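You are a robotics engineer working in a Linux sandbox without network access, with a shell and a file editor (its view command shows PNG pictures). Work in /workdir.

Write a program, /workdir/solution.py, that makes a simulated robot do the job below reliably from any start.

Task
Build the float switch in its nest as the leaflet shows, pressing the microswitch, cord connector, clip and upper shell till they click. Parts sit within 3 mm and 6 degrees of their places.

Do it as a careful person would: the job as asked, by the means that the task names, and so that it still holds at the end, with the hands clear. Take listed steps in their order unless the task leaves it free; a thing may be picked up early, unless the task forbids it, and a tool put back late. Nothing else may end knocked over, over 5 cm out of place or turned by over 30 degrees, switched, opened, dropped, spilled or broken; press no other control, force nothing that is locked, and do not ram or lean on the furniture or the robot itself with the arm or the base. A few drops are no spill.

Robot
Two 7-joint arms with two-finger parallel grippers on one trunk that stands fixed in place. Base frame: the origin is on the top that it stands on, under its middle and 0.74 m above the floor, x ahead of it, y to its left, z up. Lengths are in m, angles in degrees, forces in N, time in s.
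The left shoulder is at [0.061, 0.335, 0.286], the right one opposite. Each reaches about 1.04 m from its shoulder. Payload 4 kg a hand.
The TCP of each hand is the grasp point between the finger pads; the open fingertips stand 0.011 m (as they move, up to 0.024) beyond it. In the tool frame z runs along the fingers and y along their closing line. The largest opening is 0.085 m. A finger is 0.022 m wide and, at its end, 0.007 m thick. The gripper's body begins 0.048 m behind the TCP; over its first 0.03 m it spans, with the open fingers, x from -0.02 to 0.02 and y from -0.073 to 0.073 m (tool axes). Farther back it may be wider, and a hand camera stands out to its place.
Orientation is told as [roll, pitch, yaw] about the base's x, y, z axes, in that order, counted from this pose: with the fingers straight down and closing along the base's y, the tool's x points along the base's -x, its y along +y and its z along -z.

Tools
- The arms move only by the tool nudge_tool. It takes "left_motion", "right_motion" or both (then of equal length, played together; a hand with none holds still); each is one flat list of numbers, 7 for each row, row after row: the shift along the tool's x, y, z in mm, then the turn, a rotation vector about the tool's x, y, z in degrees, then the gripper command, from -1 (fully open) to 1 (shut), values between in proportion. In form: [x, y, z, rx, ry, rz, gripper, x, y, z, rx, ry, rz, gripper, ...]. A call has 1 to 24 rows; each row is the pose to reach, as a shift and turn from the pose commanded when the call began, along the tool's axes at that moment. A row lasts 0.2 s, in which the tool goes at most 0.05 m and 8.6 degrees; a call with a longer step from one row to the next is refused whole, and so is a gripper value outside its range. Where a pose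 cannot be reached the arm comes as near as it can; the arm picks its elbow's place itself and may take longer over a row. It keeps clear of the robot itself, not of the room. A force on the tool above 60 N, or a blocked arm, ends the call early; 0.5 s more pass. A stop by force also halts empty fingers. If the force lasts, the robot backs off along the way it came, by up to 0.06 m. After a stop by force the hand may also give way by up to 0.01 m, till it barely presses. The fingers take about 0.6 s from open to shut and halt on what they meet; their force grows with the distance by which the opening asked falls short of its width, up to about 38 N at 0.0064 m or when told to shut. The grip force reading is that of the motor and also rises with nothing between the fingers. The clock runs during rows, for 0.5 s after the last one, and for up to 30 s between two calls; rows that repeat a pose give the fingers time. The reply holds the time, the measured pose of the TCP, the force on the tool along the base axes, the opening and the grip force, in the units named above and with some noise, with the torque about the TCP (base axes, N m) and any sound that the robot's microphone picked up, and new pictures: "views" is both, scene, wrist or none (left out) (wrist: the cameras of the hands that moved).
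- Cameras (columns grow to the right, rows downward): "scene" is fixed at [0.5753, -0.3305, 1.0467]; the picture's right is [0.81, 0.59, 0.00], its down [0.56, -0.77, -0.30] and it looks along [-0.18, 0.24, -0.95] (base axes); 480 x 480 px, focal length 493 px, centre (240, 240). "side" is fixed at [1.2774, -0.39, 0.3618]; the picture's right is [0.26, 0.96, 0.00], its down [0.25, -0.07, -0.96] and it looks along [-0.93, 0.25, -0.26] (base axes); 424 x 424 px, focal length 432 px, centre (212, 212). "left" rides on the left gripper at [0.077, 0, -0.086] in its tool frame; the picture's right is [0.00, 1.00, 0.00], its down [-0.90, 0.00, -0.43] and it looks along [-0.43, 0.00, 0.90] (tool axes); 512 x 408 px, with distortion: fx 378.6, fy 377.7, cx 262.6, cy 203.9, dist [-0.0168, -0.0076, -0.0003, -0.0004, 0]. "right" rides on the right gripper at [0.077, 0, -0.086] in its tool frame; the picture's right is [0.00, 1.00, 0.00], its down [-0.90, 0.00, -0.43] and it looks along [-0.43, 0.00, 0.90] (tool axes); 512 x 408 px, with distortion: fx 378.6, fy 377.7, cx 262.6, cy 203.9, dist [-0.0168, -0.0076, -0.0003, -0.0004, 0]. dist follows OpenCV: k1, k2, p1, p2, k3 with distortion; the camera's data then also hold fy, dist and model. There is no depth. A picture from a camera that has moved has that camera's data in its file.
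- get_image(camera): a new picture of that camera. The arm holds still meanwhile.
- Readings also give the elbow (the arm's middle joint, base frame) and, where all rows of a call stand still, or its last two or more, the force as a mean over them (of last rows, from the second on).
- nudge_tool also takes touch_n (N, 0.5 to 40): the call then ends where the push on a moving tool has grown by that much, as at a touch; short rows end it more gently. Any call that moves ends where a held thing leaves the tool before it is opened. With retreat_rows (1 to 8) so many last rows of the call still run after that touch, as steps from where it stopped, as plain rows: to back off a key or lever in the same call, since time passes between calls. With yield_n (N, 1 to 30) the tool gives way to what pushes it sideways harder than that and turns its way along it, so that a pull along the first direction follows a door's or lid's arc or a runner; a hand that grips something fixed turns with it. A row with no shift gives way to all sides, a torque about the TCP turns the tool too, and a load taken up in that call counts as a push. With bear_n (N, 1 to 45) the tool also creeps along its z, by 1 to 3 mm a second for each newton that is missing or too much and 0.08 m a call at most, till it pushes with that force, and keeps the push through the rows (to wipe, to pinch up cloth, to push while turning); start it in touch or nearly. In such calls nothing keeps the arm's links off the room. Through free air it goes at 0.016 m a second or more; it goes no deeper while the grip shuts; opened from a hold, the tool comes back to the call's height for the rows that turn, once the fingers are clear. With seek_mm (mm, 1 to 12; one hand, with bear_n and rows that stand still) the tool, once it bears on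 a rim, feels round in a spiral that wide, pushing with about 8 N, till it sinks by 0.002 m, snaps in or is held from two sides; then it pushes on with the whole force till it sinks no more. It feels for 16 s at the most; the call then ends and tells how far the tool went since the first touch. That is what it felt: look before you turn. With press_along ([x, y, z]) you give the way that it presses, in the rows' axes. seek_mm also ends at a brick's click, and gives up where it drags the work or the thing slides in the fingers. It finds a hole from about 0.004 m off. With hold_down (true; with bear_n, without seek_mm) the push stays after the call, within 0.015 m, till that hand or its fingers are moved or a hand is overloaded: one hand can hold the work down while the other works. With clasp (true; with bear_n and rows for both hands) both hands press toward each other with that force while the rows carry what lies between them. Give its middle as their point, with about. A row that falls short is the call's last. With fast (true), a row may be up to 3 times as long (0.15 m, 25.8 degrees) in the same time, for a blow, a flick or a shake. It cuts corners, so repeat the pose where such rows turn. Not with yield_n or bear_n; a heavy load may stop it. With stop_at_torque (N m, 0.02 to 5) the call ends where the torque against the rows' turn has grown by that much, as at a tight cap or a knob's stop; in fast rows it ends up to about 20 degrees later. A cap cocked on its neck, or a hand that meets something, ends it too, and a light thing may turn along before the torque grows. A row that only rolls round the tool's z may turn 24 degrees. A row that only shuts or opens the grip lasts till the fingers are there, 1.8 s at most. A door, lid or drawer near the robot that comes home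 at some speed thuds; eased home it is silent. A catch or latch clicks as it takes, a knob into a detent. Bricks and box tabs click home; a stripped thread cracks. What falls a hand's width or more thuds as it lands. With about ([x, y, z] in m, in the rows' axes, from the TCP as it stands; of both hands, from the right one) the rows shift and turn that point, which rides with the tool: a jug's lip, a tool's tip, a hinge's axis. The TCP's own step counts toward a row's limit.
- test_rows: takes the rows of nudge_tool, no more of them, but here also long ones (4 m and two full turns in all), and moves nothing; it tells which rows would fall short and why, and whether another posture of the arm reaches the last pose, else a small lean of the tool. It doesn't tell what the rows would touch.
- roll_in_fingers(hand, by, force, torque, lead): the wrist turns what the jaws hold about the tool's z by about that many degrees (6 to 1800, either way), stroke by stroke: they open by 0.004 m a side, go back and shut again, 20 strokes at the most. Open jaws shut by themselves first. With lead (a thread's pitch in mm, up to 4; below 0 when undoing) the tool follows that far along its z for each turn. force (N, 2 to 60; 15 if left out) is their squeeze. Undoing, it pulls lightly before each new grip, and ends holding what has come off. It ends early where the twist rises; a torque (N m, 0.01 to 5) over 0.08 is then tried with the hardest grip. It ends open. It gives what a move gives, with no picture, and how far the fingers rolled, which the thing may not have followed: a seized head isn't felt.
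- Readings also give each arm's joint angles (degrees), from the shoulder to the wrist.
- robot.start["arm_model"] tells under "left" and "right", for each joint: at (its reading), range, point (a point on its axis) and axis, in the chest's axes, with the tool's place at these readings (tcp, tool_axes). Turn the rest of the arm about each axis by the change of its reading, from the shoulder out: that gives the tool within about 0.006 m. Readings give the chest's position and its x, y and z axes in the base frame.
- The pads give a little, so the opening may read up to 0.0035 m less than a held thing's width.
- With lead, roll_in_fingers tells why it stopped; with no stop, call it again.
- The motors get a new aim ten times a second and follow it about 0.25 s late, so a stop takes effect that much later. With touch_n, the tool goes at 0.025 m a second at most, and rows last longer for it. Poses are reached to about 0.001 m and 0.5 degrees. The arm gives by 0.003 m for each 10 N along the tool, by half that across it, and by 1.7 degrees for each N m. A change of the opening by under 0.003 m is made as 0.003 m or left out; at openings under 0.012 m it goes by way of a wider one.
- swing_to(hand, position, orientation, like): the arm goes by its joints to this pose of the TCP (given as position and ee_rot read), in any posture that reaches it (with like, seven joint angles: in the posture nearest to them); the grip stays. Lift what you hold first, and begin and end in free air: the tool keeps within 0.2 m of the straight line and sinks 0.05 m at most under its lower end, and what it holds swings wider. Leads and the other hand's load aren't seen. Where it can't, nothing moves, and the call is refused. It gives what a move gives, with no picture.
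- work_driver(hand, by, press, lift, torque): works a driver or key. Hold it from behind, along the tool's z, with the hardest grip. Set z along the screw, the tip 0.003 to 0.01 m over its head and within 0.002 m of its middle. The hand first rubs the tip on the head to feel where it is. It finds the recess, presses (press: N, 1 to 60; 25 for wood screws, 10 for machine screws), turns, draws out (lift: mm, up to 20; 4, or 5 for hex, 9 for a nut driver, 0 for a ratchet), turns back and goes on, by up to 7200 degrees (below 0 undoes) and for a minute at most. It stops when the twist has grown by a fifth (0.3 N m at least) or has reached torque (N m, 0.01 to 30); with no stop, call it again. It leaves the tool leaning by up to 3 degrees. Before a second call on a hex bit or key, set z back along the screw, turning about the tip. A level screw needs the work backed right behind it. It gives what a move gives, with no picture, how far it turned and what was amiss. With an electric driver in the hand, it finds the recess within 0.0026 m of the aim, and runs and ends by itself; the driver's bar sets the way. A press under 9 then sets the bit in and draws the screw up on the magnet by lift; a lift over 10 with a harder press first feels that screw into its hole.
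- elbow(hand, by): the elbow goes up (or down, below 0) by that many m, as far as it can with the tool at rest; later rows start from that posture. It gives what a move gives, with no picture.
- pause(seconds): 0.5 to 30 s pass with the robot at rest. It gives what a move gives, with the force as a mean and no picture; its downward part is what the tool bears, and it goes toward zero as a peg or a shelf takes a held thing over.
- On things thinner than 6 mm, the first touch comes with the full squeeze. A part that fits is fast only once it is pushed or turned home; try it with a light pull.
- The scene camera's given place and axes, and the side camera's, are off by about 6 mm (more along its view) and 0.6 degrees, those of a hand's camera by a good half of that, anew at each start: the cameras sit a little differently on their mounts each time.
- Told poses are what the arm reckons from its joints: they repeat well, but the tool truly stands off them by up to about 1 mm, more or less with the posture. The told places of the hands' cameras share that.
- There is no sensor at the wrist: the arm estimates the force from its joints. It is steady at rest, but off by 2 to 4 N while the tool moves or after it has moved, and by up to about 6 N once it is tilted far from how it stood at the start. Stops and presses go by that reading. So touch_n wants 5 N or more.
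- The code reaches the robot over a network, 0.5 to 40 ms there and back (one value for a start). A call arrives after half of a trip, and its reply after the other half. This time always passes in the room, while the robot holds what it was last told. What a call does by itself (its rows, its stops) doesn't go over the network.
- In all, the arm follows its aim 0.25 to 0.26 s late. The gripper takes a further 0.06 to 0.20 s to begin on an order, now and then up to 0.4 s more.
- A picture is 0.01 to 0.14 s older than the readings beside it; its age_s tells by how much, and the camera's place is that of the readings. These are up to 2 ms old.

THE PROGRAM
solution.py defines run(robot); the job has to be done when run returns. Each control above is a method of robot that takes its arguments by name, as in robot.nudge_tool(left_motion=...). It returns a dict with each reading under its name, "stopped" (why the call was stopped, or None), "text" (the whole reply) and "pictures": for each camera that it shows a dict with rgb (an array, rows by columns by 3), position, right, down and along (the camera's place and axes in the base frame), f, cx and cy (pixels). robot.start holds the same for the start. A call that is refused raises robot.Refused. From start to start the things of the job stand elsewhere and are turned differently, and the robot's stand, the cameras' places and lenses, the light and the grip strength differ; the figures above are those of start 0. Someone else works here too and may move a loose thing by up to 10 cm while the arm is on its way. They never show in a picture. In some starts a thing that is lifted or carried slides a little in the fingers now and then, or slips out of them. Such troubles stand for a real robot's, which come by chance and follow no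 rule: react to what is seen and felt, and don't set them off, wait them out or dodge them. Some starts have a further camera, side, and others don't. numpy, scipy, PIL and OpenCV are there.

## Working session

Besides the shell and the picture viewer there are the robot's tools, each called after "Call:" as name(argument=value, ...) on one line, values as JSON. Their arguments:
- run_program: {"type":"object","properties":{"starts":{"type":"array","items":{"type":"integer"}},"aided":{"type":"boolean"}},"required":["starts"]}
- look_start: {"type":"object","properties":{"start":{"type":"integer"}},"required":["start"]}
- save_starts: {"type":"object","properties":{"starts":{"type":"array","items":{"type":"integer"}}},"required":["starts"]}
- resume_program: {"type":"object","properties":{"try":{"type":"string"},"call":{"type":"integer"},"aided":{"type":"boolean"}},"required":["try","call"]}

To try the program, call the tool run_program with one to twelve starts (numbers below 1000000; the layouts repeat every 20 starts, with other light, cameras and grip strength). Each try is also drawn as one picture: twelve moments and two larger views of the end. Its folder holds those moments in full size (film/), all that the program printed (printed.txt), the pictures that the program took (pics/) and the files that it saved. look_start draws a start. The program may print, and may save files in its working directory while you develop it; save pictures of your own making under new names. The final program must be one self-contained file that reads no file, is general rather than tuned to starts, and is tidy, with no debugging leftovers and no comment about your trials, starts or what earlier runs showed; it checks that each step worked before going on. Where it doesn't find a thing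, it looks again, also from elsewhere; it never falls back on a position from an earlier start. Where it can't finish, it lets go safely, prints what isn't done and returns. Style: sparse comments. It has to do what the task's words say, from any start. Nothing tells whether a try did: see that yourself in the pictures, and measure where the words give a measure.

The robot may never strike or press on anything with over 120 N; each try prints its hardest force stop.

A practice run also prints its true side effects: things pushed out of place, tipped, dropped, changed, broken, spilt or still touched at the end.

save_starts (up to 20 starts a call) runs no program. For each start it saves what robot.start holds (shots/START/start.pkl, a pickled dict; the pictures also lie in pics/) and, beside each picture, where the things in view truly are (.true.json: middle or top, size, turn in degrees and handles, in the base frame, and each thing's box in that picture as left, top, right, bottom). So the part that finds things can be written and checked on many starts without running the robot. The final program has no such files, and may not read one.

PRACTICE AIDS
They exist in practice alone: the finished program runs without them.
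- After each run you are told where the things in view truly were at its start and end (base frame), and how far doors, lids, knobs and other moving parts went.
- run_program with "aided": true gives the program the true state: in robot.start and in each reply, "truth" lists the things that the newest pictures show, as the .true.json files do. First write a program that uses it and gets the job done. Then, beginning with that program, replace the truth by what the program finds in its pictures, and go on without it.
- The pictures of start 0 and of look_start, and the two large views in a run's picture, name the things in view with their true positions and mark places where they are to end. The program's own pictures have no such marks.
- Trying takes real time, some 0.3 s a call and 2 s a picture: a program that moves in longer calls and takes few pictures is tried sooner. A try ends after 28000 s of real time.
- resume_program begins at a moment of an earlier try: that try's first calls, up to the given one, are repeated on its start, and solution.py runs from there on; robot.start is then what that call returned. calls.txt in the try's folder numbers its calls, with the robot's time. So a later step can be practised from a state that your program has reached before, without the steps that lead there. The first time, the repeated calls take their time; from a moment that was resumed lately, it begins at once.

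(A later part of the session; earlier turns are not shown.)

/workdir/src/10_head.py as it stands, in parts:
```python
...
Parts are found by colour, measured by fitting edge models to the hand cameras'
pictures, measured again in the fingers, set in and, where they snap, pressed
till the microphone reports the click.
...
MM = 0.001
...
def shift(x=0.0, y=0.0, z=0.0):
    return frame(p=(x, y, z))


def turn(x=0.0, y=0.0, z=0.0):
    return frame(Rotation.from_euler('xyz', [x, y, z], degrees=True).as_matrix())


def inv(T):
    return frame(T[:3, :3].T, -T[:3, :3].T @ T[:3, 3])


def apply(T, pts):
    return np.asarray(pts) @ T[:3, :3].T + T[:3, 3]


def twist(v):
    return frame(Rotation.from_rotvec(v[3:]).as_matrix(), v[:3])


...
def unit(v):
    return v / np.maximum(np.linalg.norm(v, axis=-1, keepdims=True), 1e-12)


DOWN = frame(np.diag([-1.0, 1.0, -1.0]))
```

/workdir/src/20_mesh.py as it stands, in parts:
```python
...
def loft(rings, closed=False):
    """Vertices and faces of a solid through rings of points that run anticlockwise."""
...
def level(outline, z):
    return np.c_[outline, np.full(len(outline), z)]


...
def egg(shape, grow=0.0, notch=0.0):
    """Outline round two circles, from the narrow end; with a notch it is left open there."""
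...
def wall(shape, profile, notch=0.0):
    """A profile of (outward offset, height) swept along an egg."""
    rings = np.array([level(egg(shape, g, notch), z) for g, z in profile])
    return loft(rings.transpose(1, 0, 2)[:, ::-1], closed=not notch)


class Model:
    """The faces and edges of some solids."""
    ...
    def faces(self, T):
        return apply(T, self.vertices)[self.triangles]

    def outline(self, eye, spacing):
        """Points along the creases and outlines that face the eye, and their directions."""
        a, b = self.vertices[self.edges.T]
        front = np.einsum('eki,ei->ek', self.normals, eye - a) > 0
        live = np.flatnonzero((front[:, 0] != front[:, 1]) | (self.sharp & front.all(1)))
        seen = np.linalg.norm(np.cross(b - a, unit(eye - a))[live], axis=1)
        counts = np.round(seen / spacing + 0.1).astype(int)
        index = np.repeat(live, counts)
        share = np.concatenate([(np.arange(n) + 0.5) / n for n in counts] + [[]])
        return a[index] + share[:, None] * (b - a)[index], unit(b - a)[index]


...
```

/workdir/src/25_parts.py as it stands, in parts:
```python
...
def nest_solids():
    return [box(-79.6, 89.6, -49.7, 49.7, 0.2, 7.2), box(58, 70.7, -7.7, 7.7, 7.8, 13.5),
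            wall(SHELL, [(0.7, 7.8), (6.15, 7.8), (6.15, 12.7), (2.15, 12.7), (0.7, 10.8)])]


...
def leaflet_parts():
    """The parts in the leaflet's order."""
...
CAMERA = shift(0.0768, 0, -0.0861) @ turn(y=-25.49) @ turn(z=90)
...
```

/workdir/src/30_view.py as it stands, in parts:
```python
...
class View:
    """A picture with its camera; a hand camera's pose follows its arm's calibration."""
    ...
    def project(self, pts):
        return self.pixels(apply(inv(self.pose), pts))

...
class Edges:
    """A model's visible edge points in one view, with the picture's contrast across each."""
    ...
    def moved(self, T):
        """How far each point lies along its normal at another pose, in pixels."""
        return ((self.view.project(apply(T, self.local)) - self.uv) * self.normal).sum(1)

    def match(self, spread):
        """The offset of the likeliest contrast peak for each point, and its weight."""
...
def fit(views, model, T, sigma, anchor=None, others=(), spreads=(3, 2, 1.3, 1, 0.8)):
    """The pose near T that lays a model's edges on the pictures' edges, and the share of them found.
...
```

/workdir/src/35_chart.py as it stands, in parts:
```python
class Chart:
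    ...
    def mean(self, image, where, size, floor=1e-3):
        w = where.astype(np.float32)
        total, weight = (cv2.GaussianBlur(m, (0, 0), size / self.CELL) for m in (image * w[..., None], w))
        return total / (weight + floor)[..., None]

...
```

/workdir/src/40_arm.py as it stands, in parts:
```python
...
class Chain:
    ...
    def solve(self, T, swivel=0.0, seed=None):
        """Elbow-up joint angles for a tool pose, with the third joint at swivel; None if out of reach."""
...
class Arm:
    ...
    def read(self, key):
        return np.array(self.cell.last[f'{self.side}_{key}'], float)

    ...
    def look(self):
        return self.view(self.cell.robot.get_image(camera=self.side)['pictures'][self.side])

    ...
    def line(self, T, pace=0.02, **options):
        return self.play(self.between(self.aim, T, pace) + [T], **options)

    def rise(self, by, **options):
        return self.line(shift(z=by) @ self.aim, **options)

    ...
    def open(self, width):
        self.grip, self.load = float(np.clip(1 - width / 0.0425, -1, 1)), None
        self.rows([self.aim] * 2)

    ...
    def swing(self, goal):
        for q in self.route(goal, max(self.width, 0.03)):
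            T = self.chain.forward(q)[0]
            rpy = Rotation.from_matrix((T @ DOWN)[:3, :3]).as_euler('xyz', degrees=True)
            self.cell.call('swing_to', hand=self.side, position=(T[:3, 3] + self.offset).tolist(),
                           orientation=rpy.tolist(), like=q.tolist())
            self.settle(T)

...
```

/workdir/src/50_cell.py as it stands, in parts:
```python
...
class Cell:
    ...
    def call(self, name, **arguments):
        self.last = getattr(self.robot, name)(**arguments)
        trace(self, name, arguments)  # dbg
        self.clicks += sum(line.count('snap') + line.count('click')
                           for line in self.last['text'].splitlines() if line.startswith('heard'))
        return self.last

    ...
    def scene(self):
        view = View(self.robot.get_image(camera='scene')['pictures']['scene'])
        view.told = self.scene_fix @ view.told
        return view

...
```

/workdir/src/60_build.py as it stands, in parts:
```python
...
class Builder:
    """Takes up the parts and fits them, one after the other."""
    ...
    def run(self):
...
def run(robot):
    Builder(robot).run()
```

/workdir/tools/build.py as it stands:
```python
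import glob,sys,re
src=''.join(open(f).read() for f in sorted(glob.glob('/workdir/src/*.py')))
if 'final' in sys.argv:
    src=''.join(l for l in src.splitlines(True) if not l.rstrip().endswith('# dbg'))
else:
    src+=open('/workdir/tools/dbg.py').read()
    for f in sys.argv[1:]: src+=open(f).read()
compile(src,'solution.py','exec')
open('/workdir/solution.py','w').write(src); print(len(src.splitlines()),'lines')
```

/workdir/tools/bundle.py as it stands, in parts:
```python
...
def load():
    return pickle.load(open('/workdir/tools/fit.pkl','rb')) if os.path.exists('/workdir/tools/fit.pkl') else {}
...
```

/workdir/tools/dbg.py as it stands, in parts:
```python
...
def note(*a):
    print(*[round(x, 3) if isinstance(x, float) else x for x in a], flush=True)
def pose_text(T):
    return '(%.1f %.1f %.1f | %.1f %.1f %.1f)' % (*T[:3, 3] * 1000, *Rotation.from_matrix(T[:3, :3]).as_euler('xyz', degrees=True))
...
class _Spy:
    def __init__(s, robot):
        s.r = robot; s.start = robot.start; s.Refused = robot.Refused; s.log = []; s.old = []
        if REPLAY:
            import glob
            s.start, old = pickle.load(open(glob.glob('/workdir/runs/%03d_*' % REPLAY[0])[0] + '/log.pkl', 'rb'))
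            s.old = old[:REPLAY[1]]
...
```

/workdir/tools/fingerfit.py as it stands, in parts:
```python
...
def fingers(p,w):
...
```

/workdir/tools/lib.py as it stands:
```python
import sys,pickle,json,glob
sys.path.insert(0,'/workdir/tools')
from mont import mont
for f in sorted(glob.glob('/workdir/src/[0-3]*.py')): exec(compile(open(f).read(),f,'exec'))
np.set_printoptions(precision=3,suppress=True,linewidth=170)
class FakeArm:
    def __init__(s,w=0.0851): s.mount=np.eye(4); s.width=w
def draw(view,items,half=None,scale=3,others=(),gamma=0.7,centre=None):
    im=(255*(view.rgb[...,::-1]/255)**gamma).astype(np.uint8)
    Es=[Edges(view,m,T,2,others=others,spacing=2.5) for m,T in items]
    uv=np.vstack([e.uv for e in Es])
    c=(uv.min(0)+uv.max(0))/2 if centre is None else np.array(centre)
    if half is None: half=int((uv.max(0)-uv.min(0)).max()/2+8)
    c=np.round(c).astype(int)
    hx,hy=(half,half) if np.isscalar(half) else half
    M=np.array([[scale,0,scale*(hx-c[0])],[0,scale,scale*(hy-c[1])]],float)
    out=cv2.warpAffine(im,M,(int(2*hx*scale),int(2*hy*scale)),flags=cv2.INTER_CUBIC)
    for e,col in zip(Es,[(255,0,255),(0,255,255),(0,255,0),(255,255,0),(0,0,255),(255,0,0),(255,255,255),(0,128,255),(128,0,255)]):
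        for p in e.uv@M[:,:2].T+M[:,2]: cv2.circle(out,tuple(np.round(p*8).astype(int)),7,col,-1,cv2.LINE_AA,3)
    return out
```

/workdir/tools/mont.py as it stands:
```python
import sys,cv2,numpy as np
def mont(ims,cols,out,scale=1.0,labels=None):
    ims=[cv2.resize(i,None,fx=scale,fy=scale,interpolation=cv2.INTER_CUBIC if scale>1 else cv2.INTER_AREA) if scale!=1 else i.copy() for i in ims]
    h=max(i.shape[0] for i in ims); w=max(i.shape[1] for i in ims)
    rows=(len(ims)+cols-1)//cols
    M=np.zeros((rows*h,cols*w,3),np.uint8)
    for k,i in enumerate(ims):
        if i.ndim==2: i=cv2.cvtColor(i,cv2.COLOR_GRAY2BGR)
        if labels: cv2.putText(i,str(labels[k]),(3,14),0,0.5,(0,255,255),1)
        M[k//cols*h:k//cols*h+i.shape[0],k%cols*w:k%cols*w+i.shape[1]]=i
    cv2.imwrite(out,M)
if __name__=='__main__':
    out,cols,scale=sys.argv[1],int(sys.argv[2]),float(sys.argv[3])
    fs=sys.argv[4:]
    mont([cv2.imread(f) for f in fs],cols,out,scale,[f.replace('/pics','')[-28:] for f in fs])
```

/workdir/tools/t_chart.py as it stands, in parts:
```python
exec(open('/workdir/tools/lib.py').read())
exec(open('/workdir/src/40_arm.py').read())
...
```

Call:
resume_program(try="009_start0", call=257, aided=true)

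```text
start 0: the program ran to its end; ended at 403 s after 33 calls; force stops 0; side effects: none; picture: runs/010_start0/film.png
truly, at the start (base frame, m): lower shell middle [0.15, 0.067, 0.009], turned -81.0 degrees; ball cage middle [0.26, -0.038, 0.008], turned 13.0 degrees; striker middle [0.405, -0.215, 0.01], turned -114.0 degrees; steel ball middle [0.501, -0.2, 0.01], turned -26.0 degrees; microswitch middle [0.28, -0.171, 0.005], turned 154.0 degrees; cord connector middle [0.424, 0.046, 0.008], turned -91.0 degrees; cage clip middle [0.721, -0.03, 0.008], turned 28.0 degrees; upper shell middle [0.514, -0.35, 0.014], turned -64.0 degrees; leaflet middle [0.433, 0.254, 0.133], turned -5.0 degrees
truly, at the end (base frame, m): lower shell middle [0.452, -0.1, 0.017], turned 0.0 degrees; ball cage middle [0.434, -0.101, 0.02], turned 0.0 degrees; striker middle [0.455, -0.101, 0.025], turned 0.0 degrees; steel ball middle [0.43, -0.101, 0.024], turned -26.0 degrees; microswitch middle [0.474, -0.1, 0.023], turned 0.0 degrees; cord connector middle [0.51, -0.101, 0.022], turned -1.0 degrees; cage clip middle [0.434, -0.101, 0.032], turned 0.0 degrees; upper shell middle [0.45, -0.102, 0.037], turned 1.0 degrees; leaflet middle [0.433, 0.254, 0.133], turned -5.0 degrees
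ht hand): the force on the tool changed by as much as was asked; the commanded pose now lies on the row's line, as far along as the tool got
down (-0.2 0.3 3.8 | 0.2 0.2 -0.1) [0.4 0.6 0.2]
in hand (0.7 -0.2 1.2 | -0.2 -3.3 0.1) 0.734 0.057
bear 10 [-0.7  0.8  8.8] [-0.22 -0.28  0.01] [-0.1272 -0.0795 -1.    ] (0.4 0.5 2.9 | 0.4 -0.2 -0.2)
nest moved (0.3 0.1 0.0 | 0.0 -0.0 0.0) 0.955
built upper shell (-0.1 0.2 12.5 | 2.1 0.4 0.9) 0.563 TRUE c(-2.0 -1.3 29.3) yaw 0 tilt 6 z [0.017, 0.056]
built clip (-17.8 -0.1 16.5 | 0.1 -0.8 0.2) 0.0 TRUE c(-18.0 -0.3 24.3) yaw 1 tilt 0 z [0.024, 0.04]
built steel ball (-21.3 0.4 6.8 | -0.7 -0.2 0.1) 0.0 TRUE c(-22.0 -0.3 16.3) yaw -26 tilt 3 z [0.014, 0.035]
   [nudge_tool t=316.9] stopped in row 11 (right hand): the force on the tool changed by as much as was asked; the commanded pose now lies on the row's line, as far along as the tool got
bear 12 [-3.2 -0.1 12.7] [-0.11 -0.18  0.03] [-0.1295 -0.0757 -1.    ] (0.0 -0.6 -2.4 | 0.2 0.2 -0.0)
bear 20 [-5.   0.4 19.9] [-0.18 -0.3   0.12] [-0.1295 -0.0757 -1.    ] (-0.2 -0.7 -2.2 | 0.3 0.5 -0.0)
bear 28 [-5.6 -1.  29.1] [-0.31 -0.29  0.18] [-0.1295 -0.0757 -1.    ] (-0.5 -1.0 -2.0 | 0.3 1.0 -0.0)
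bear 36 [-6.5 -1.6 36.6] [-0.35 -0.36  0.14] [-0.1295 -0.0757 -1.    ] (-0.8 -1.4 -1.8 | 0.3 1.3 0.1)
bear 45 [-9.2 -3.7 46.6] [-0.37 -0.2   0.11] [-0.1295 -0.0757 -1.    ] (-0.9 -1.6 -1.7 | 0.3 1.5 0.1)
bear 45 [-10.2  -3.6  47.4] [-0.39 -0.4   0.04] [-0.1295 -0.0757 -1.    ] (-0.9 -1.7 -1.7 | 0.3 1.5 0.1)
nest moved (-0.4 0.2 -0.1 | 0.0 -0.0 0.0) 0.929
built upper shell (0.4 -0.9 14.1 | -0.3 -0.5 1.5) 0.395 TRUE c(-2.6 -2.4 29.4) yaw 1 tilt 6 z [0.017, 0.056]
built clip (-17.8 -0.1 16.5 | 0.1 -0.8 0.2) 0.0 TRUE c(-18.6 -1.5 24.4) yaw 0 tilt 0 z [0.024, 0.04]
built steel ball (-21.3 0.4 6.8 | -0.7 -0.2 0.1) 0.0 TRUE c(-22.6 -1.5 16.4) yaw -26 tilt 4 z [0.014, 0.035]
>>>>> LIVE
side view 90 right [ 0.4934 -0.2264  0.0892] [-0.0063  0.9241 -0.3821] 261
side view 135 right [ 0.5821 -0.1896  0.0892] [-0.6536  0.6541 -0.3807] 266
side view 45 right [ 0.4034 -0.1897  0.0887] [ 0.6533  0.6543 -0.3809] 274
mount left [-0.5498  2.9794 -7.9204] [ 0.1329  0.0246 -0.3007] 0.643
mount left [-0.5225  1.805  -4.4283] [ 0.1502  0.0315 -0.2633] 0.822
mount left [-0.494   1.7532 -4.9557] [ 0.1895  0.0182 -0.2585] 0.81
mount left [-0.4077  1.7802 -4.9516] [ 0.1948 -0.0129 -0.2185] 0.794
side view 225 left [ 0.5815 -0.0091  0.0935] [-0.6514 -0.6548 -0.3832] 289
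END sim time 403.4 calls 290 real 44
```

```bash
cd /workdir && ls runs/010_start0/pics | grep png | tail -12; python3 - <<'E'
import glob,cv2,sys,numpy as np
sys.path.insert(0,'tools')
from mont import mont
fs=sorted(glob.glob('runs/010_start0/pics/*.png'))
fs=[f for f in fs if 'right' in f][-3:]+[f for f in fs if 'left' in f][-1:]
ims=[(255*(cv2.imread(f)[::-1,::-1][80:330,60:450]/255.)**0.7).astype(np.uint8) for f in fs]
mont(ims,2,'view/a.png',2.4,fs)
E
```

```text
299_right.png
304_right.png
313_right.png
320_left.png
322_left.png
324_left.png
326_left.png
329_left.png
```

View /workdir/view/a.png

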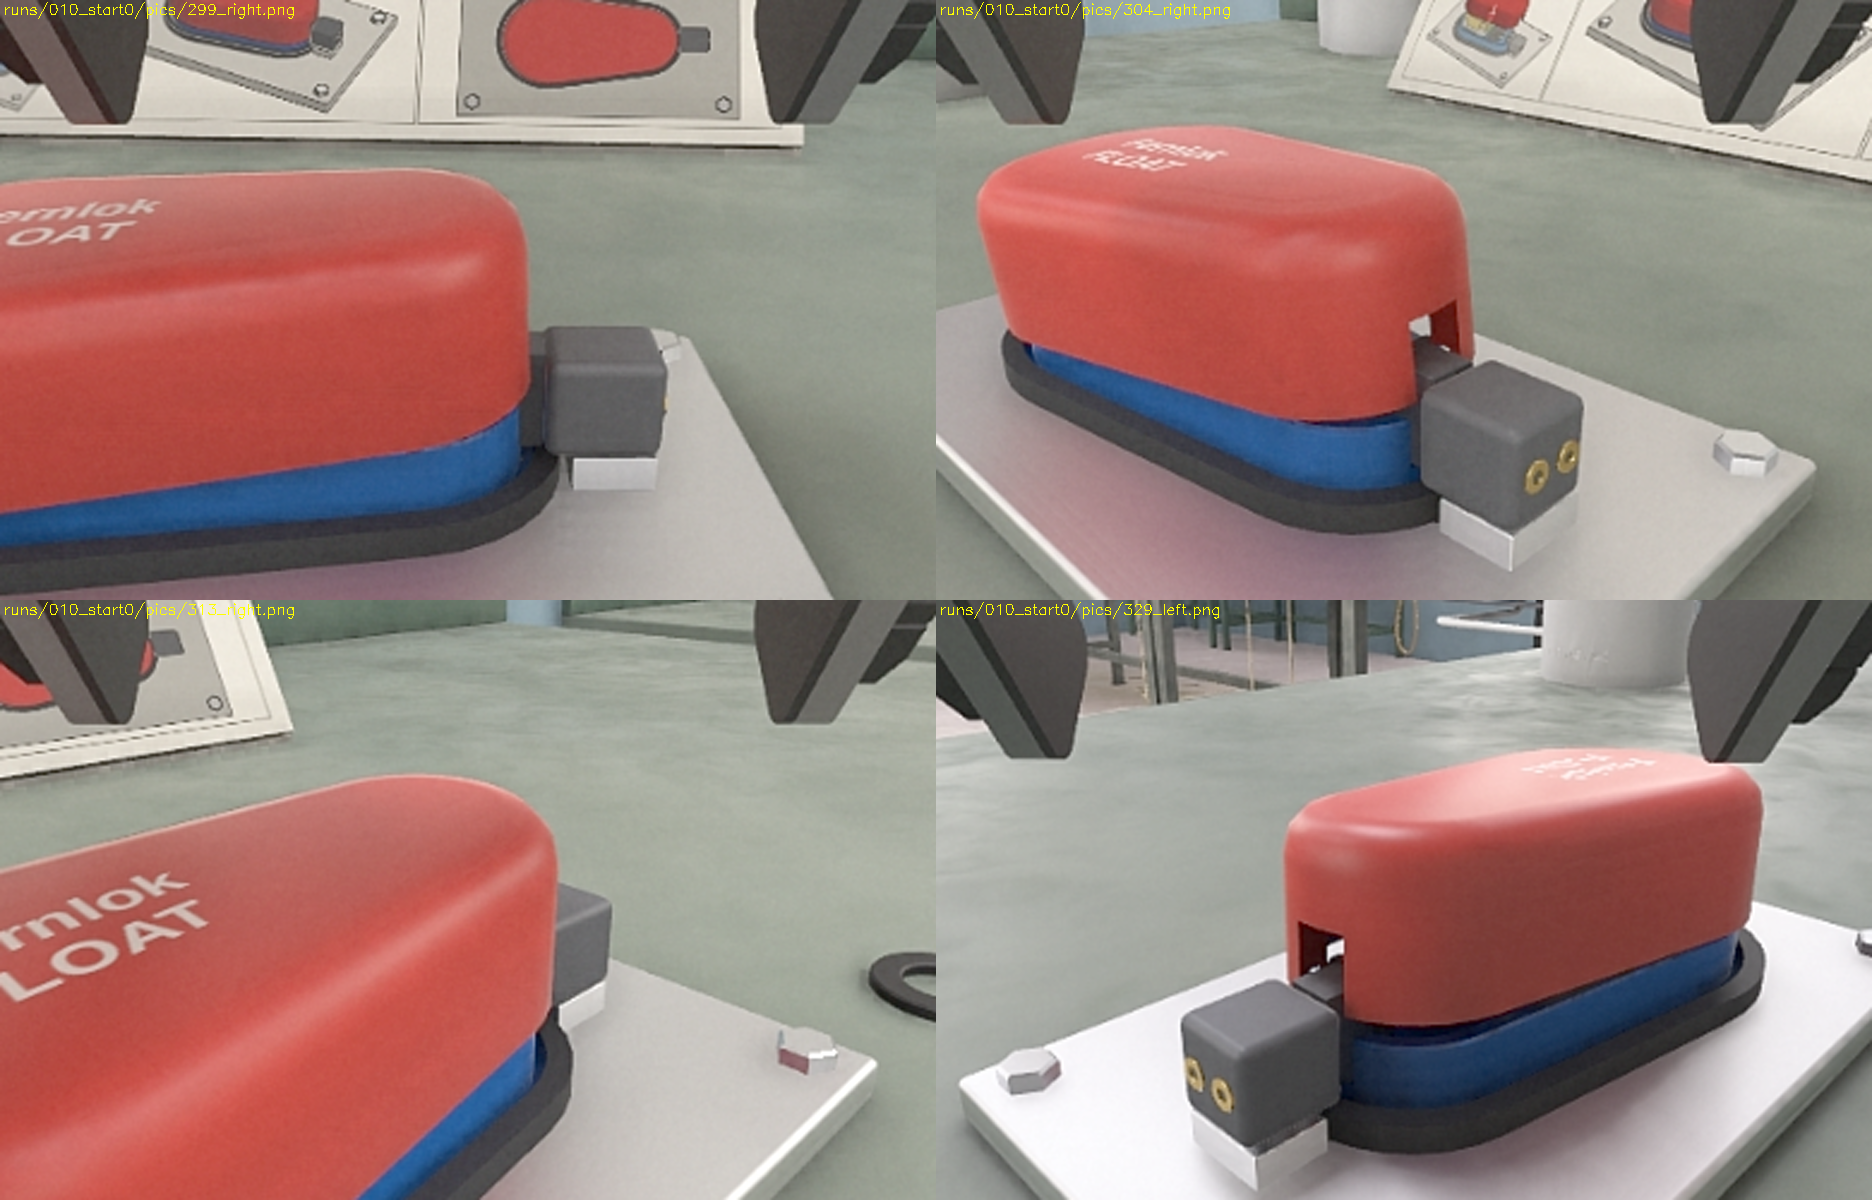

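```bash
cd /workdir && cat > tools/x1.py <<'E'
REPLAY=(9,232)
class Stop(Exception): pass
def _place(self, arm, part, held):
    if part.name != 'upper shell': return _old(self, arm, part, held)
    cell = self.cell
    arm.rise(0.25, pace=0.03)
    cam = cell.scene().pose
    for back, t in ((0.26, 0), (0.26, 25), (0.26, -25)):
        for yaw in (0, 90, 180, 270):
            T = cam @ shift(z=back) @ turn(x=180) @ turn(z=yaw) @ turn(y=t) @ inv(held @ shift(z=0.014) @ turn(x=180))
            rpy = Rotation.from_matrix((T @ DOWN)[:3, :3]).as_euler('xyz', degrees=True)
            try:
                cell.call('swing_to', hand='right', position=T[:3, 3].tolist(), orientation=rpy.tolist())
                cell.scene()
                note('ok', yaw, t, len(cell.robot.log))
                break
            except cell.robot.Refused as e:
                note('refused', str(e)[:100])
    raise Stop
_old = Builder.place; Builder.place = _place
def _run(robot):
    try: Builder(robot).run()
    except Stop: pass
E
python3 tools/build.py tools/x1.py
```

```text
1427 lines
```

Call:
resume_program(try="009_start0", call=232, aided=true)

```text
start 0: the program ran to its end; ended at 310 s after 14 calls; force stops 0; side effects: fs upper is still touched; picture: runs/011_start0/film.png
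truly, at the start (base frame, m): lower shell middle [0.15, 0.067, 0.009], turned -81.0 degrees; ball cage middle [0.26, -0.038, 0.008], turned 13.0 degrees; striker middle [0.405, -0.215, 0.01], turned -114.0 degrees; steel ball middle [0.501, -0.2, 0.01], turned -26.0 degrees; microswitch middle [0.28, -0.171, 0.005], turned 154.0 degrees; cord connector middle [0.424, 0.046, 0.008], turned -91.0 degrees; cage clip middle [0.721, -0.03, 0.008], turned 28.0 degrees; upper shell middle [0.514, -0.35, 0.014], turned -64.0 degrees; leaflet middle [0.433, 0.254, 0.133], turned -5.0 degrees
truly, at the end (base frame, m): lower shell middle [0.452, -0.1, 0.017], turned 0.0 degrees; ball cage middle [0.434, -0.1, 0.02], turned 0.0 degrees; striker middle [0.456, -0.1, 0.025], turned 0.0 degrees; steel ball middle [0.431, -0.1, 0.025], turned -26.0 degrees; microswitch middle [0.475, -0.1, 0.023], turned 0.0 degrees; cord connector middle [0.51, -0.1, 0.022], turned -1.0 degrees; cage clip middle [0.434, -0.1, 0.032], turned 0.0 degrees; upper shell middle [0.513, -0.35, 0.334], turned -64.0 degrees
error (-0.3 0.1 16.7 | -0.0 0.1 -0.3)
   [nudge_tool t=266.4] stopped in row 17 (right hand): the force on the tool changed by as much as was asked; the commanded pose now lies on the row's line, as far along as the tool got
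down (0.1 0.5 3.8 | 0.0 0.1 -0.3) [-0.6  0.2  1. ]
in hand (0.2 0.0 0.2 | -0.0 -0.2 -0.0) 0.757 0.033
bear 10 [-1.  -0.8 10.4] [-0.02 -0.12  0.02] [-0.1277 -0.0787 -1.    ] (0.6 0.7 3.6 | 0.1 -0.1 -0.3)
nest moved (0.2 0.1 -0.2 | 0.0 -0.0 0.0) 0.914
built clip (-17.0 0.8 17.3 | 0.1 -0.5 -0.1) 0.832 TRUE c(-16.8 0.7 25.6) yaw 0 tilt 0 z [0.025, 0.041]
built steel ball (-21.3 0.4 6.8 | -0.7 -0.2 0.1) 0.0 TRUE c(-20.8 0.7 17.6) yaw -26 tilt 1 z [0.015, 0.034]
built striker (4.1 0.2 7.2 | -1.3 -0.1 -0.4) 0.615 TRUE c(4.2 0.7 17.6) yaw 0 tilt 0 z [0.015, 0.035]
bear 12 [-1.  -0.5 11.6] [-0.21 -0.03  0.14] [-0.1277 -0.0786 -1.    ] (0.4 -0.5 1.3 | 0.2 0.1 -0.5)
bear 20 [-3.2 -1.8 19.9] [-0.24  0.02  0.11] [-0.1277 -0.0786 -1.    ] (0.5 -0.4 1.6 | 0.2 0.1 -0.5)
   [nudge_tool t=281.4] heard: snap
bear 28 [-4.8 -2.8 28.6] [-0.16  0.19 -0.08] [-0.1277 -0.0786 -1.    ] (0.5 -0.5 2.3 | 0.3 0.3 -0.5)
nest moved (-0.1 -0.1 0.4 | 0.0 -0.0 -0.0) 0.925
built clip (-17.8 -0.1 16.5 | 0.1 -0.8 0.2) 0.819 TRUE c(-18.6 -0.2 24.3) yaw 0 tilt 0 z [0.024, 0.04]
built steel ball (-21.3 0.4 6.8 | -0.7 -0.2 0.1) 0.0 TRUE c(-21.6 -0.2 17.3) yaw -26 tilt 3 z [0.014, 0.035]
built striker (3.4 -0.2 7.5 | -0.5 -0.6 -0.7) 0.686 TRUE c(3.4 -0.1 17.3) yaw 0 tilt 0 z [0.015, 0.035]
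===== upper shell 283.8 219
recognise upper shell 0.606 (513.6 -352.0 -0.2 | 0.0 -0.0 -64.2)
grasp (0, 0) True [('right', np.float64(0.95)), ('right', np.float64(0.28))]
track (513.8 -351.7 -0.2 | 0.0 -0.0 -64.1) 0.935
track (513.7 -351.5 -0.5 | 0.0 -0.0 -64.0) 0.922
gripped (513.8 -351.5 -0.4 | 0.2 0.1 -63.9) 0.849 width 0.057 in hand (-0.0 0.1 0.3 | 0.2 -0.0 0.1)
>>>>> LIVE
in hand (-0.1 -0.1 -0.3 | -0.1 0.2 0.1) 0.865 0.057
refused it found no way there; nothing moved
refused it found no way there; nothing moved
refused it found no way there; nothing moved
refused it found no way there; nothing moved
refused it found no way there; nothing moved
refused it found no way there; nothing moved
refused it found no way there; nothing moved
refused it found no way there; nothing moved
refused it found no way there; nothing moved
refused it found no way there; nothing moved
refused it found no way there; nothing moved
refused it found no way there; nothing moved
END sim time 309.5 calls 234 real 18
```

```bash
cd /workdir && cat > tools/x1.py <<'E'
REPLAY=(9,232)
class Stop(Exception): pass
def _place(self, arm, part, held):
    if part.name != 'upper shell': return _old(self, arm, part, held)
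    cell = self.cell
    arm.rise(0.25, pace=0.03)
    left = arm.other
    T = shift(0.5, -0.25, 0.35) @ turn(x=75) @ turn(z=0) @ inv(held)
    arm.line(T)
    note('right', pose_text(inv(T) @ arm.pose))
    for dx, dy, t in ((0, 0, 0), (0.02, 0, 25), (0.02, 0, -25)):
        P = arm.pose @ held
        cam = P @ shift(dx, 0, 0) @ turn(y=t) @ shift(z=-0.16) @ turn(z=0)
        L = cam @ inv(CAMERA)
        if t == 0:
            q = left.chain.solve(shift(y=0.05) @ L)
            note('q', q, L)
            if q is not None: left.swing(q)
        left.line(L, touch_n=15)
        note('left', pose_text(inv(L) @ left.pose))
        left.look()
    raise Stop
_old = Builder.place; Builder.place = _place
def _run(robot):
    try: Builder(robot).run()
    except Stop: pass
E
python3 tools/build.py tools/x1.py
```

```text
1430 lines
```

Call:
resume_program(try="009_start0", call=232, aided=true)

```text
start 0: the program ran to its end; ended at 331 s after 9 calls; force stops 0; side effects: fs upper is still touched; picture: runs/012_start0/film.png
truly, at the start (base frame, m): lower shell middle [0.15, 0.067, 0.009], turned -81.0 degrees; ball cage middle [0.26, -0.038, 0.008], turned 13.0 degrees; striker middle [0.405, -0.215, 0.01], turned -114.0 degrees; steel ball middle [0.501, -0.2, 0.01], turned -26.0 degrees; microswitch middle [0.28, -0.171, 0.005], turned 154.0 degrees; cord connector middle [0.424, 0.046, 0.008], turned -91.0 degrees; cage clip middle [0.721, -0.03, 0.008], turned 28.0 degrees; upper shell middle [0.514, -0.35, 0.014], turned -64.0 degrees; leaflet middle [0.433, 0.254, 0.133], turned -5.0 degrees
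truly, at the end (base frame, m): lower shell middle [0.452, -0.1, 0.017], turned 0.0 degrees; microswitch middle [0.475, -0.1, 0.023], turned 0.0 degrees; cord connector middle [0.51, -0.1, 0.022], turned -1.0 degrees; cage clip middle [0.434, -0.1, 0.032], turned 0.0 degrees; upper shell middle [0.499, -0.264, 0.355], turned 0.0 degrees
ved (0.3 -0.0 -0.0 | -0.0 0.0 -0.0) 0.689
in hand (0.1 0.0 0.1 | -0.0 -0.1 0.0) 0.771 0.033
nest moved (-0.1 -0.2 -0.0 | 0.0 -0.0 -0.0) 0.92
base moved (0.1 -0.0 0.0 | 0.0 0.0 0.0) 0.52
hover error (-0.3 0.1 16.7 | -0.0 0.1 -0.3)
   [nudge_tool t=266.4] stopped in row 17 (right hand): the force on the tool changed by as much as was asked; the commanded pose now lies on the row's line, as far along as the tool got
down (0.1 0.5 3.8 | 0.0 0.1 -0.3) [-0.6  0.2  1. ]
in hand (0.2 0.0 0.2 | -0.0 -0.2 -0.0) 0.757 0.033
bear 10 [-1.  -0.8 10.4] [-0.02 -0.12  0.02] [-0.1277 -0.0787 -1.    ] (0.6 0.7 3.6 | 0.1 -0.1 -0.3)
nest moved (0.2 0.1 -0.2 | 0.0 -0.0 0.0) 0.914
built clip (-17.0 0.8 17.3 | 0.1 -0.5 -0.1) 0.832 TRUE c(-16.8 0.7 25.6) yaw 0 tilt 0 z [0.025, 0.041]
built steel ball (-21.3 0.4 6.8 | -0.7 -0.2 0.1) 0.0 TRUE c(-20.8 0.7 17.6) yaw -26 tilt 1 z [0.015, 0.034]
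built striker (4.1 0.2 7.2 | -1.3 -0.1 -0.4) 0.615 TRUE c(4.2 0.7 17.6) yaw 0 tilt 0 z [0.015, 0.035]
bear 12 [-1.  -0.5 11.6] [-0.21 -0.03  0.14] [-0.1277 -0.0786 -1.    ] (0.4 -0.5 1.3 | 0.2 0.1 -0.5)
bear 20 [-3.2 -1.8 19.9] [-0.24  0.02  0.11] [-0.1277 -0.0786 -1.    ] (0.5 -0.4 1.6 | 0.2 0.1 -0.5)
   [nudge_tool t=281.4] heard: snap
bear 28 [-4.8 -2.8 28.6] [-0.16  0.19 -0.08] [-0.1277 -0.0786 -1.    ] (0.5 -0.5 2.3 | 0.3 0.3 -0.5)
nest moved (-0.1 -0.1 0.4 | 0.0 -0.0 -0.0) 0.925
built clip (-17.8 -0.1 16.5 | 0.1 -0.8 0.2) 0.819 TRUE c(-18.6 -0.2 24.3) yaw 0 tilt 0 z [0.024, 0.04]
built steel ball (-21.3 0.4 6.8 | -0.7 -0.2 0.1) 0.0 TRUE c(-21.6 -0.2 17.3) yaw -26 tilt 3 z [0.014, 0.035]
built striker (3.4 -0.2 7.5 | -0.5 -0.6 -0.7) 0.686 TRUE c(3.4 -0.1 17.3) yaw 0 tilt 0 z [0.015, 0.035]
===== upper shell 283.8 219
recognise upper shell 0.606 (513.6 -352.0 -0.2 | 0.0 -0.0 -64.2)
grasp (0, 0) True [('right', np.float64(0.95)), ('right', np.float64(0.28))]
track (513.8 -351.7 -0.2 | 0.0 -0.0 -64.1) 0.935
track (513.7 -351.5 -0.5 | 0.0 -0.0 -64.0) 0.922
gripped (513.8 -351.5 -0.4 | 0.2 0.1 -63.9) 0.849 width 0.057 in hand (-0.0 0.1 0.3 | 0.2 -0.0 0.1)
>>>>> LIVE
in hand (-0.1 -0.1 -0.3 | -0.1 0.2 0.1) 0.865 0.057
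right (-0.5 -0.1 -0.1 | 0.2 0.1 0.1)
q [ 20.9935  34.1388   0.      97.3414 -95.8013  67.3185 -49.4416] [[-0.0014  1.     -0.0018  0.4997]
 [ 0.1854 -0.0015 -0.9827 -0.1942]
 [-0.9827 -0.0017 -0.1854  0.3688]
 [ 0.      0.      0.      1.    ]]
left (0.1 -0.2 0.1 | 0.1 0.1 0.1)
left (-0.3 -0.1 0.0 | 0.1 0.2 0.1)
left (0.5 0.3 0.6 | 0.1 0.2 -0.2)
END sim time 330.6 calls 241 real 35
```

```bash
cd /workdir && python3 - <<'E'
import glob,cv2,sys,numpy as np
sys.path.insert(0,'tools')
from mont import mont
fs=sorted(glob.glob('runs/012_start0/pics/*left.png'))[-3:]
ims=[(255*(cv2.imread(f)[40:360,160:370]/255.)**0.6).astype(np.uint8) for f in fs]
mont(ims,3,'view/a.png',2.9,fs)
E
```

```text
(no output)
```

View /workdir/view/a.png

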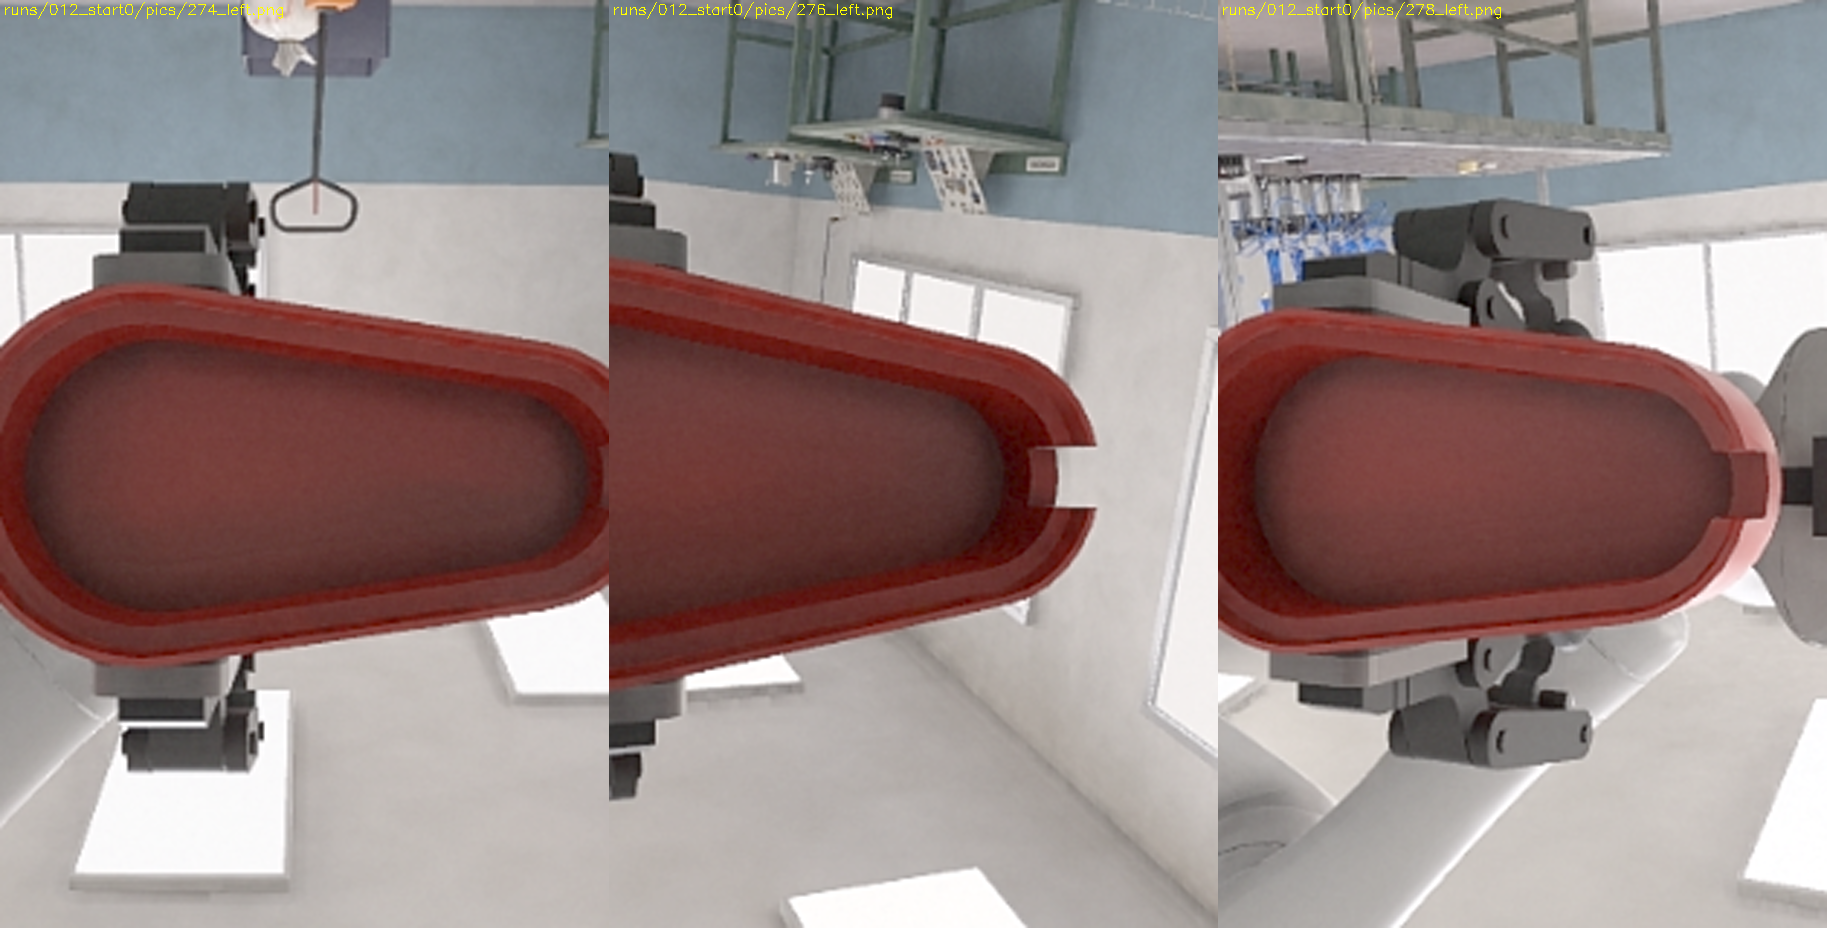

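```bash
cd /workdir && cat > tools/pfit.py <<'E'
exec(open('/workdir/tools/lib.py').read())
def load_run(n): return pickle.load(open(glob.glob('/workdir/runs/%03d_*'%n)[0]+'/log.pkl','rb'))
def mk(log,i,side,mount):
    o=log[i][2]; a=FakeArm(o.get(side+'_width') or [l[2][side+'_width'] for l in log[:i] if side+'_width' in l[2]][-1]); a.mount=mount
    return View(o['pictures'][side],a)
def mountT(p,r): return twist(np.r_[np.array(p)*MM,np.radians(r)])
def pose_text(T):
    return '(%.2f %.2f %.2f | %.2f %.2f %.2f)' % (*T[:3, 3] * 1000, *Rotation.from_matrix(T[:3, :3]).as_euler('xyz', degrees=True))
class PM(Model):
    def outline(self, eye, spacing):
        a, b = self.vertices[self.edges.T]
        front = np.einsum('eki,ei->ek', self.normals, eye - a) > 0
        live = np.flatnonzero((front[:, 0] != front[:, 1]) | (self.sharp & front.all(1)))
        seen = np.linalg.norm(np.cross(b - a, unit(eye - a))[live], axis=1)
        counts = np.round(seen / spacing + 0.1).astype(int)
        index = np.repeat(live, counts)
        share = np.concatenate([(np.arange(n) + 0.5) / n for n in counts] + [[]])
        pts=a[index] + share[:, None] * (b - a)[index]
        self.last=(index,share,pts)
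        return pts, unit(b - a)[index]
def pfit(make,p0,psig,groups,spreads=(3,2,2,1.3,1.3,1,1,0.8,0.8),viewsig=0.15):
    """groups: list of [views, T, sigma6, others]"""
    p0=np.array(p0,float); psig=np.array(psig,float); n=len(p0)
    nv=sum(len(g[0]) for g in groups)
    N=n+6*len(groups)+3*nv; x=np.zeros(N)
    def par(x): return p0+x[:n]*psig
    def pose(x,k,j):
        s=groups[k][2]; sc=np.r_[np.multiply(s[:3],MM),np.radians(s[3:])]
        o=n+6*len(groups)+3*j
        return shift(*(x[o:o+3]*viewsig*MM if j>=0 else (0,0,0)))@groups[k][1]@twist(x[n+6*k:n+6*k+6]*sc)
    for spread in spreads:
        m=PM(make(par(x))); ms=[np.vstack([v for v,_ in make(par(x+0.01*np.eye(N)[i]))])*MM for i in range(n)]
        H,b=np.eye(N),-x.copy(); j=0; sh=[]
        for k,(views,_,_,others) in enumerate(groups):
            for v in views:
                T=pose(x,k,j); e=Edges(v,m,T,int(2*spread+2),others,spacing=2.5)
                idx,share,pts=m.last
                sel=np.array([np.argmin(np.abs(pts-l).sum(1)) for l in e.local]); idx,share=idx[sel],share[sel][:,None]
                d,w=e.match(spread); sh.append(np.mean(w*np.exp(-.5*(d/.7)**2))); w=w/(1+(d/(.6*spread))**2)**2
                J=np.zeros((N,len(d)))
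                for i in range(n):
                    a,bb=ms[i][m.edges[idx].T]
                    J[i]=((v.project(apply(T,a+share*(bb-a)))-e.uv)*e.normal).sum(1)/0.01
                o=n+6*len(groups)+3*j
                for i in list(range(n+6*k,n+6*k+6))+[o,o+1,o+2]:
                    J[i]=e.moved(pose(x+0.01*np.eye(N)[i],k,j))/0.01
                H+=(J*w)@J.T; b+=J@(w*d); j+=1
        x=x+np.linalg.solve(H,b)
    sd=np.sqrt(np.diag(np.linalg.inv(H)))[:n]*psig
    return par(x),sd,[pose(x,k,-1) for k in range(len(groups))],np.round(sh,2)
E
cat > tools/t_upper.py <<'E'
exec(open('/workdir/tools/pfit.py').read())
R=mountT([-0.896,-3.305,-3.467],[-0.062,0.244,0.0]); L=mountT([-0.508,1.79,-4.95],[0.17,0.02,-0.26])
_,l10=load_run(10); _,l12=load_run(12)
side=[mk(l10,i-1,s,R if s=='right' else L) for i,s in((261,'right'),(266,'right'),(274,'right'),(289,'left'))]
bench=[mk(l10,i-1,'right',R) for i in (222,225,227,230)]
ins=[mk(l12,i,'left',L) for i,l in enumerate(l12) if i>232 and l[0]=='get_image']
parts=leaflet_parts(); low,sw,con,up=parts[0],parts[1],parts[2],parts[7]
NEST=Model(nest_solids())
nest=shift(.4528,-.0995,0)
nest,s=fit(side[:3],NEST,nest,(2,2,1,.1,.1,1),others=[up.model.faces(nest@shift(z=.023)@turn(y=-6))]); print('nest',pose_text(nest),s)
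U=nest@shift(-.001,-.002,.023)@turn(y=-5.5)
U,s=fit(side[:3],up.model,U,(2,2,2,2,2,2),spreads=(5,4,3,2,1.3,1,.8)); print('upper',pose_text(inv(nest@shift(z=.008))@U),s)
Lw,s=fit(side[:3],low.model,nest@shift(z=.008),(1,1,1,.3,.3,1),others=[up.model.faces(U),NEST.faces(nest)]); print('lower',pose_text(inv(nest@shift(z=.008))@Lw),s)
C,s=fit(side[:3],con.model,nest@shift(z=.008)@con.place,(1,1,1,1,1,1),others=[up.model.faces(U),NEST.faces(nest),low.model.faces(Lw)]); print('conn',pose_text(inv(nest@shift(z=.008))@C),s)
def make(p):
    xa,ra,xb,rb,H,z0,ins_,nw,nh,sk,st,wt,ce=p
    shape=(xa,ra,xb,rb)
    dome=[level(egg(shape,ins_*(math.cos(a)-1)),z0+(H-z0)*math.sin(a)) for a in np.radians(range(0,91,15))]
    return [wall(shape,[(-wt,st),(-sk,st),(-sk,0),(0,0),(0,nh),(-wt,nh)],notch=nw),loft([level(egg(shape),nh)]+dome)]
p0=[-25,28.85,32.55,20.4,28.1,20,5.1,4.8,13.3,1.5,3,5.5,25]
o=l12[-1][2]; o=[l[2] for l in l12 if 'right_position' in l[2]][-1]
P=shift(.5,-.25,.35)@turn(x=75)
for v in ins: v.fingers=v.fingers[:0]
m0=Model(make(p0))
P,s=fit(ins,m0,P,(3,3,3,2,2,2),spreads=(8,6,4,3,2,1.3,1)); print(pose_text(P),s)
B=shift(.5137,-.3515,0)@turn(z=-64)
groups=[[side,U,(2,2,2,2,2,2),[con.model.faces(C),low.model.faces(Lw)]],[bench,B,(2,2,.3,.1,.1,2),[]],[ins,P,(2,2,2,2,2,2),[]]]
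p,sd,Ts,sh=pfit(make,p0,[.01,1,1,1,1,2,2,1,1,1,2,1,1],groups)
for n_,a,b in zip('xa ra xb rb H z0 ins nw nh sk st wt ce'.split(),p,sd): print(n_,round(a,2),round(b,2))
print(sh); print(pose_text(inv(nest@shift(z=.008))@Ts[0]),pose_text(Ts[1]))
m=Model(make(p))
ims=[draw(v,[(m,Ts[0]),(con.model,C)],half=(170,110),scale=2.5,others=[con.model.faces(C)])[::-1,::-1].copy() for v in side]+[draw(v,[(m,Ts[2])],half=(170,110),scale=2.5) for v in ins[:2]]
mont(ims,2,'/workdir/view/a.png')
E
python3 tools/t_upper.py
```

```text
nest (452.81 -99.26 -0.60 | -0.02 -0.13 -0.10) 0.5123975547201092
upper (-1.38 -1.97 14.60 | 2.84 -3.38 0.86) 0.4222814456627221
lower (-0.23 0.36 0.14 | -0.00 -0.02 0.29) 0.3158449238536191
conn (55.98 -1.28 6.00 | 0.27 0.61 0.12) 0.6021465495977777
(500.19 -248.71 351.05 | 80.47 -0.08 -0.17) 0.4854861940863023
xa -25.0 0.01
ra 28.96 0.04
xb 32.68 0.08
rb 20.41 0.04
H 28.73 0.14
z0 20.06 0.25
ins 7.81 0.47
nw 4.92 0.07
nh 12.99 0.09
sk 1.42 0.04
st 4.24 0.13
wt 5.39 0.03
ce 25.0 1.0
[0.52 0.56 0.5  0.55 0.61 0.95 0.91 0.85 0.61 0.59 0.53]
(-1.14 -2.04 14.59 | 3.53 -3.72 0.58) (513.62 -351.51 -0.12 | 0.02 -0.00 -64.01)
```

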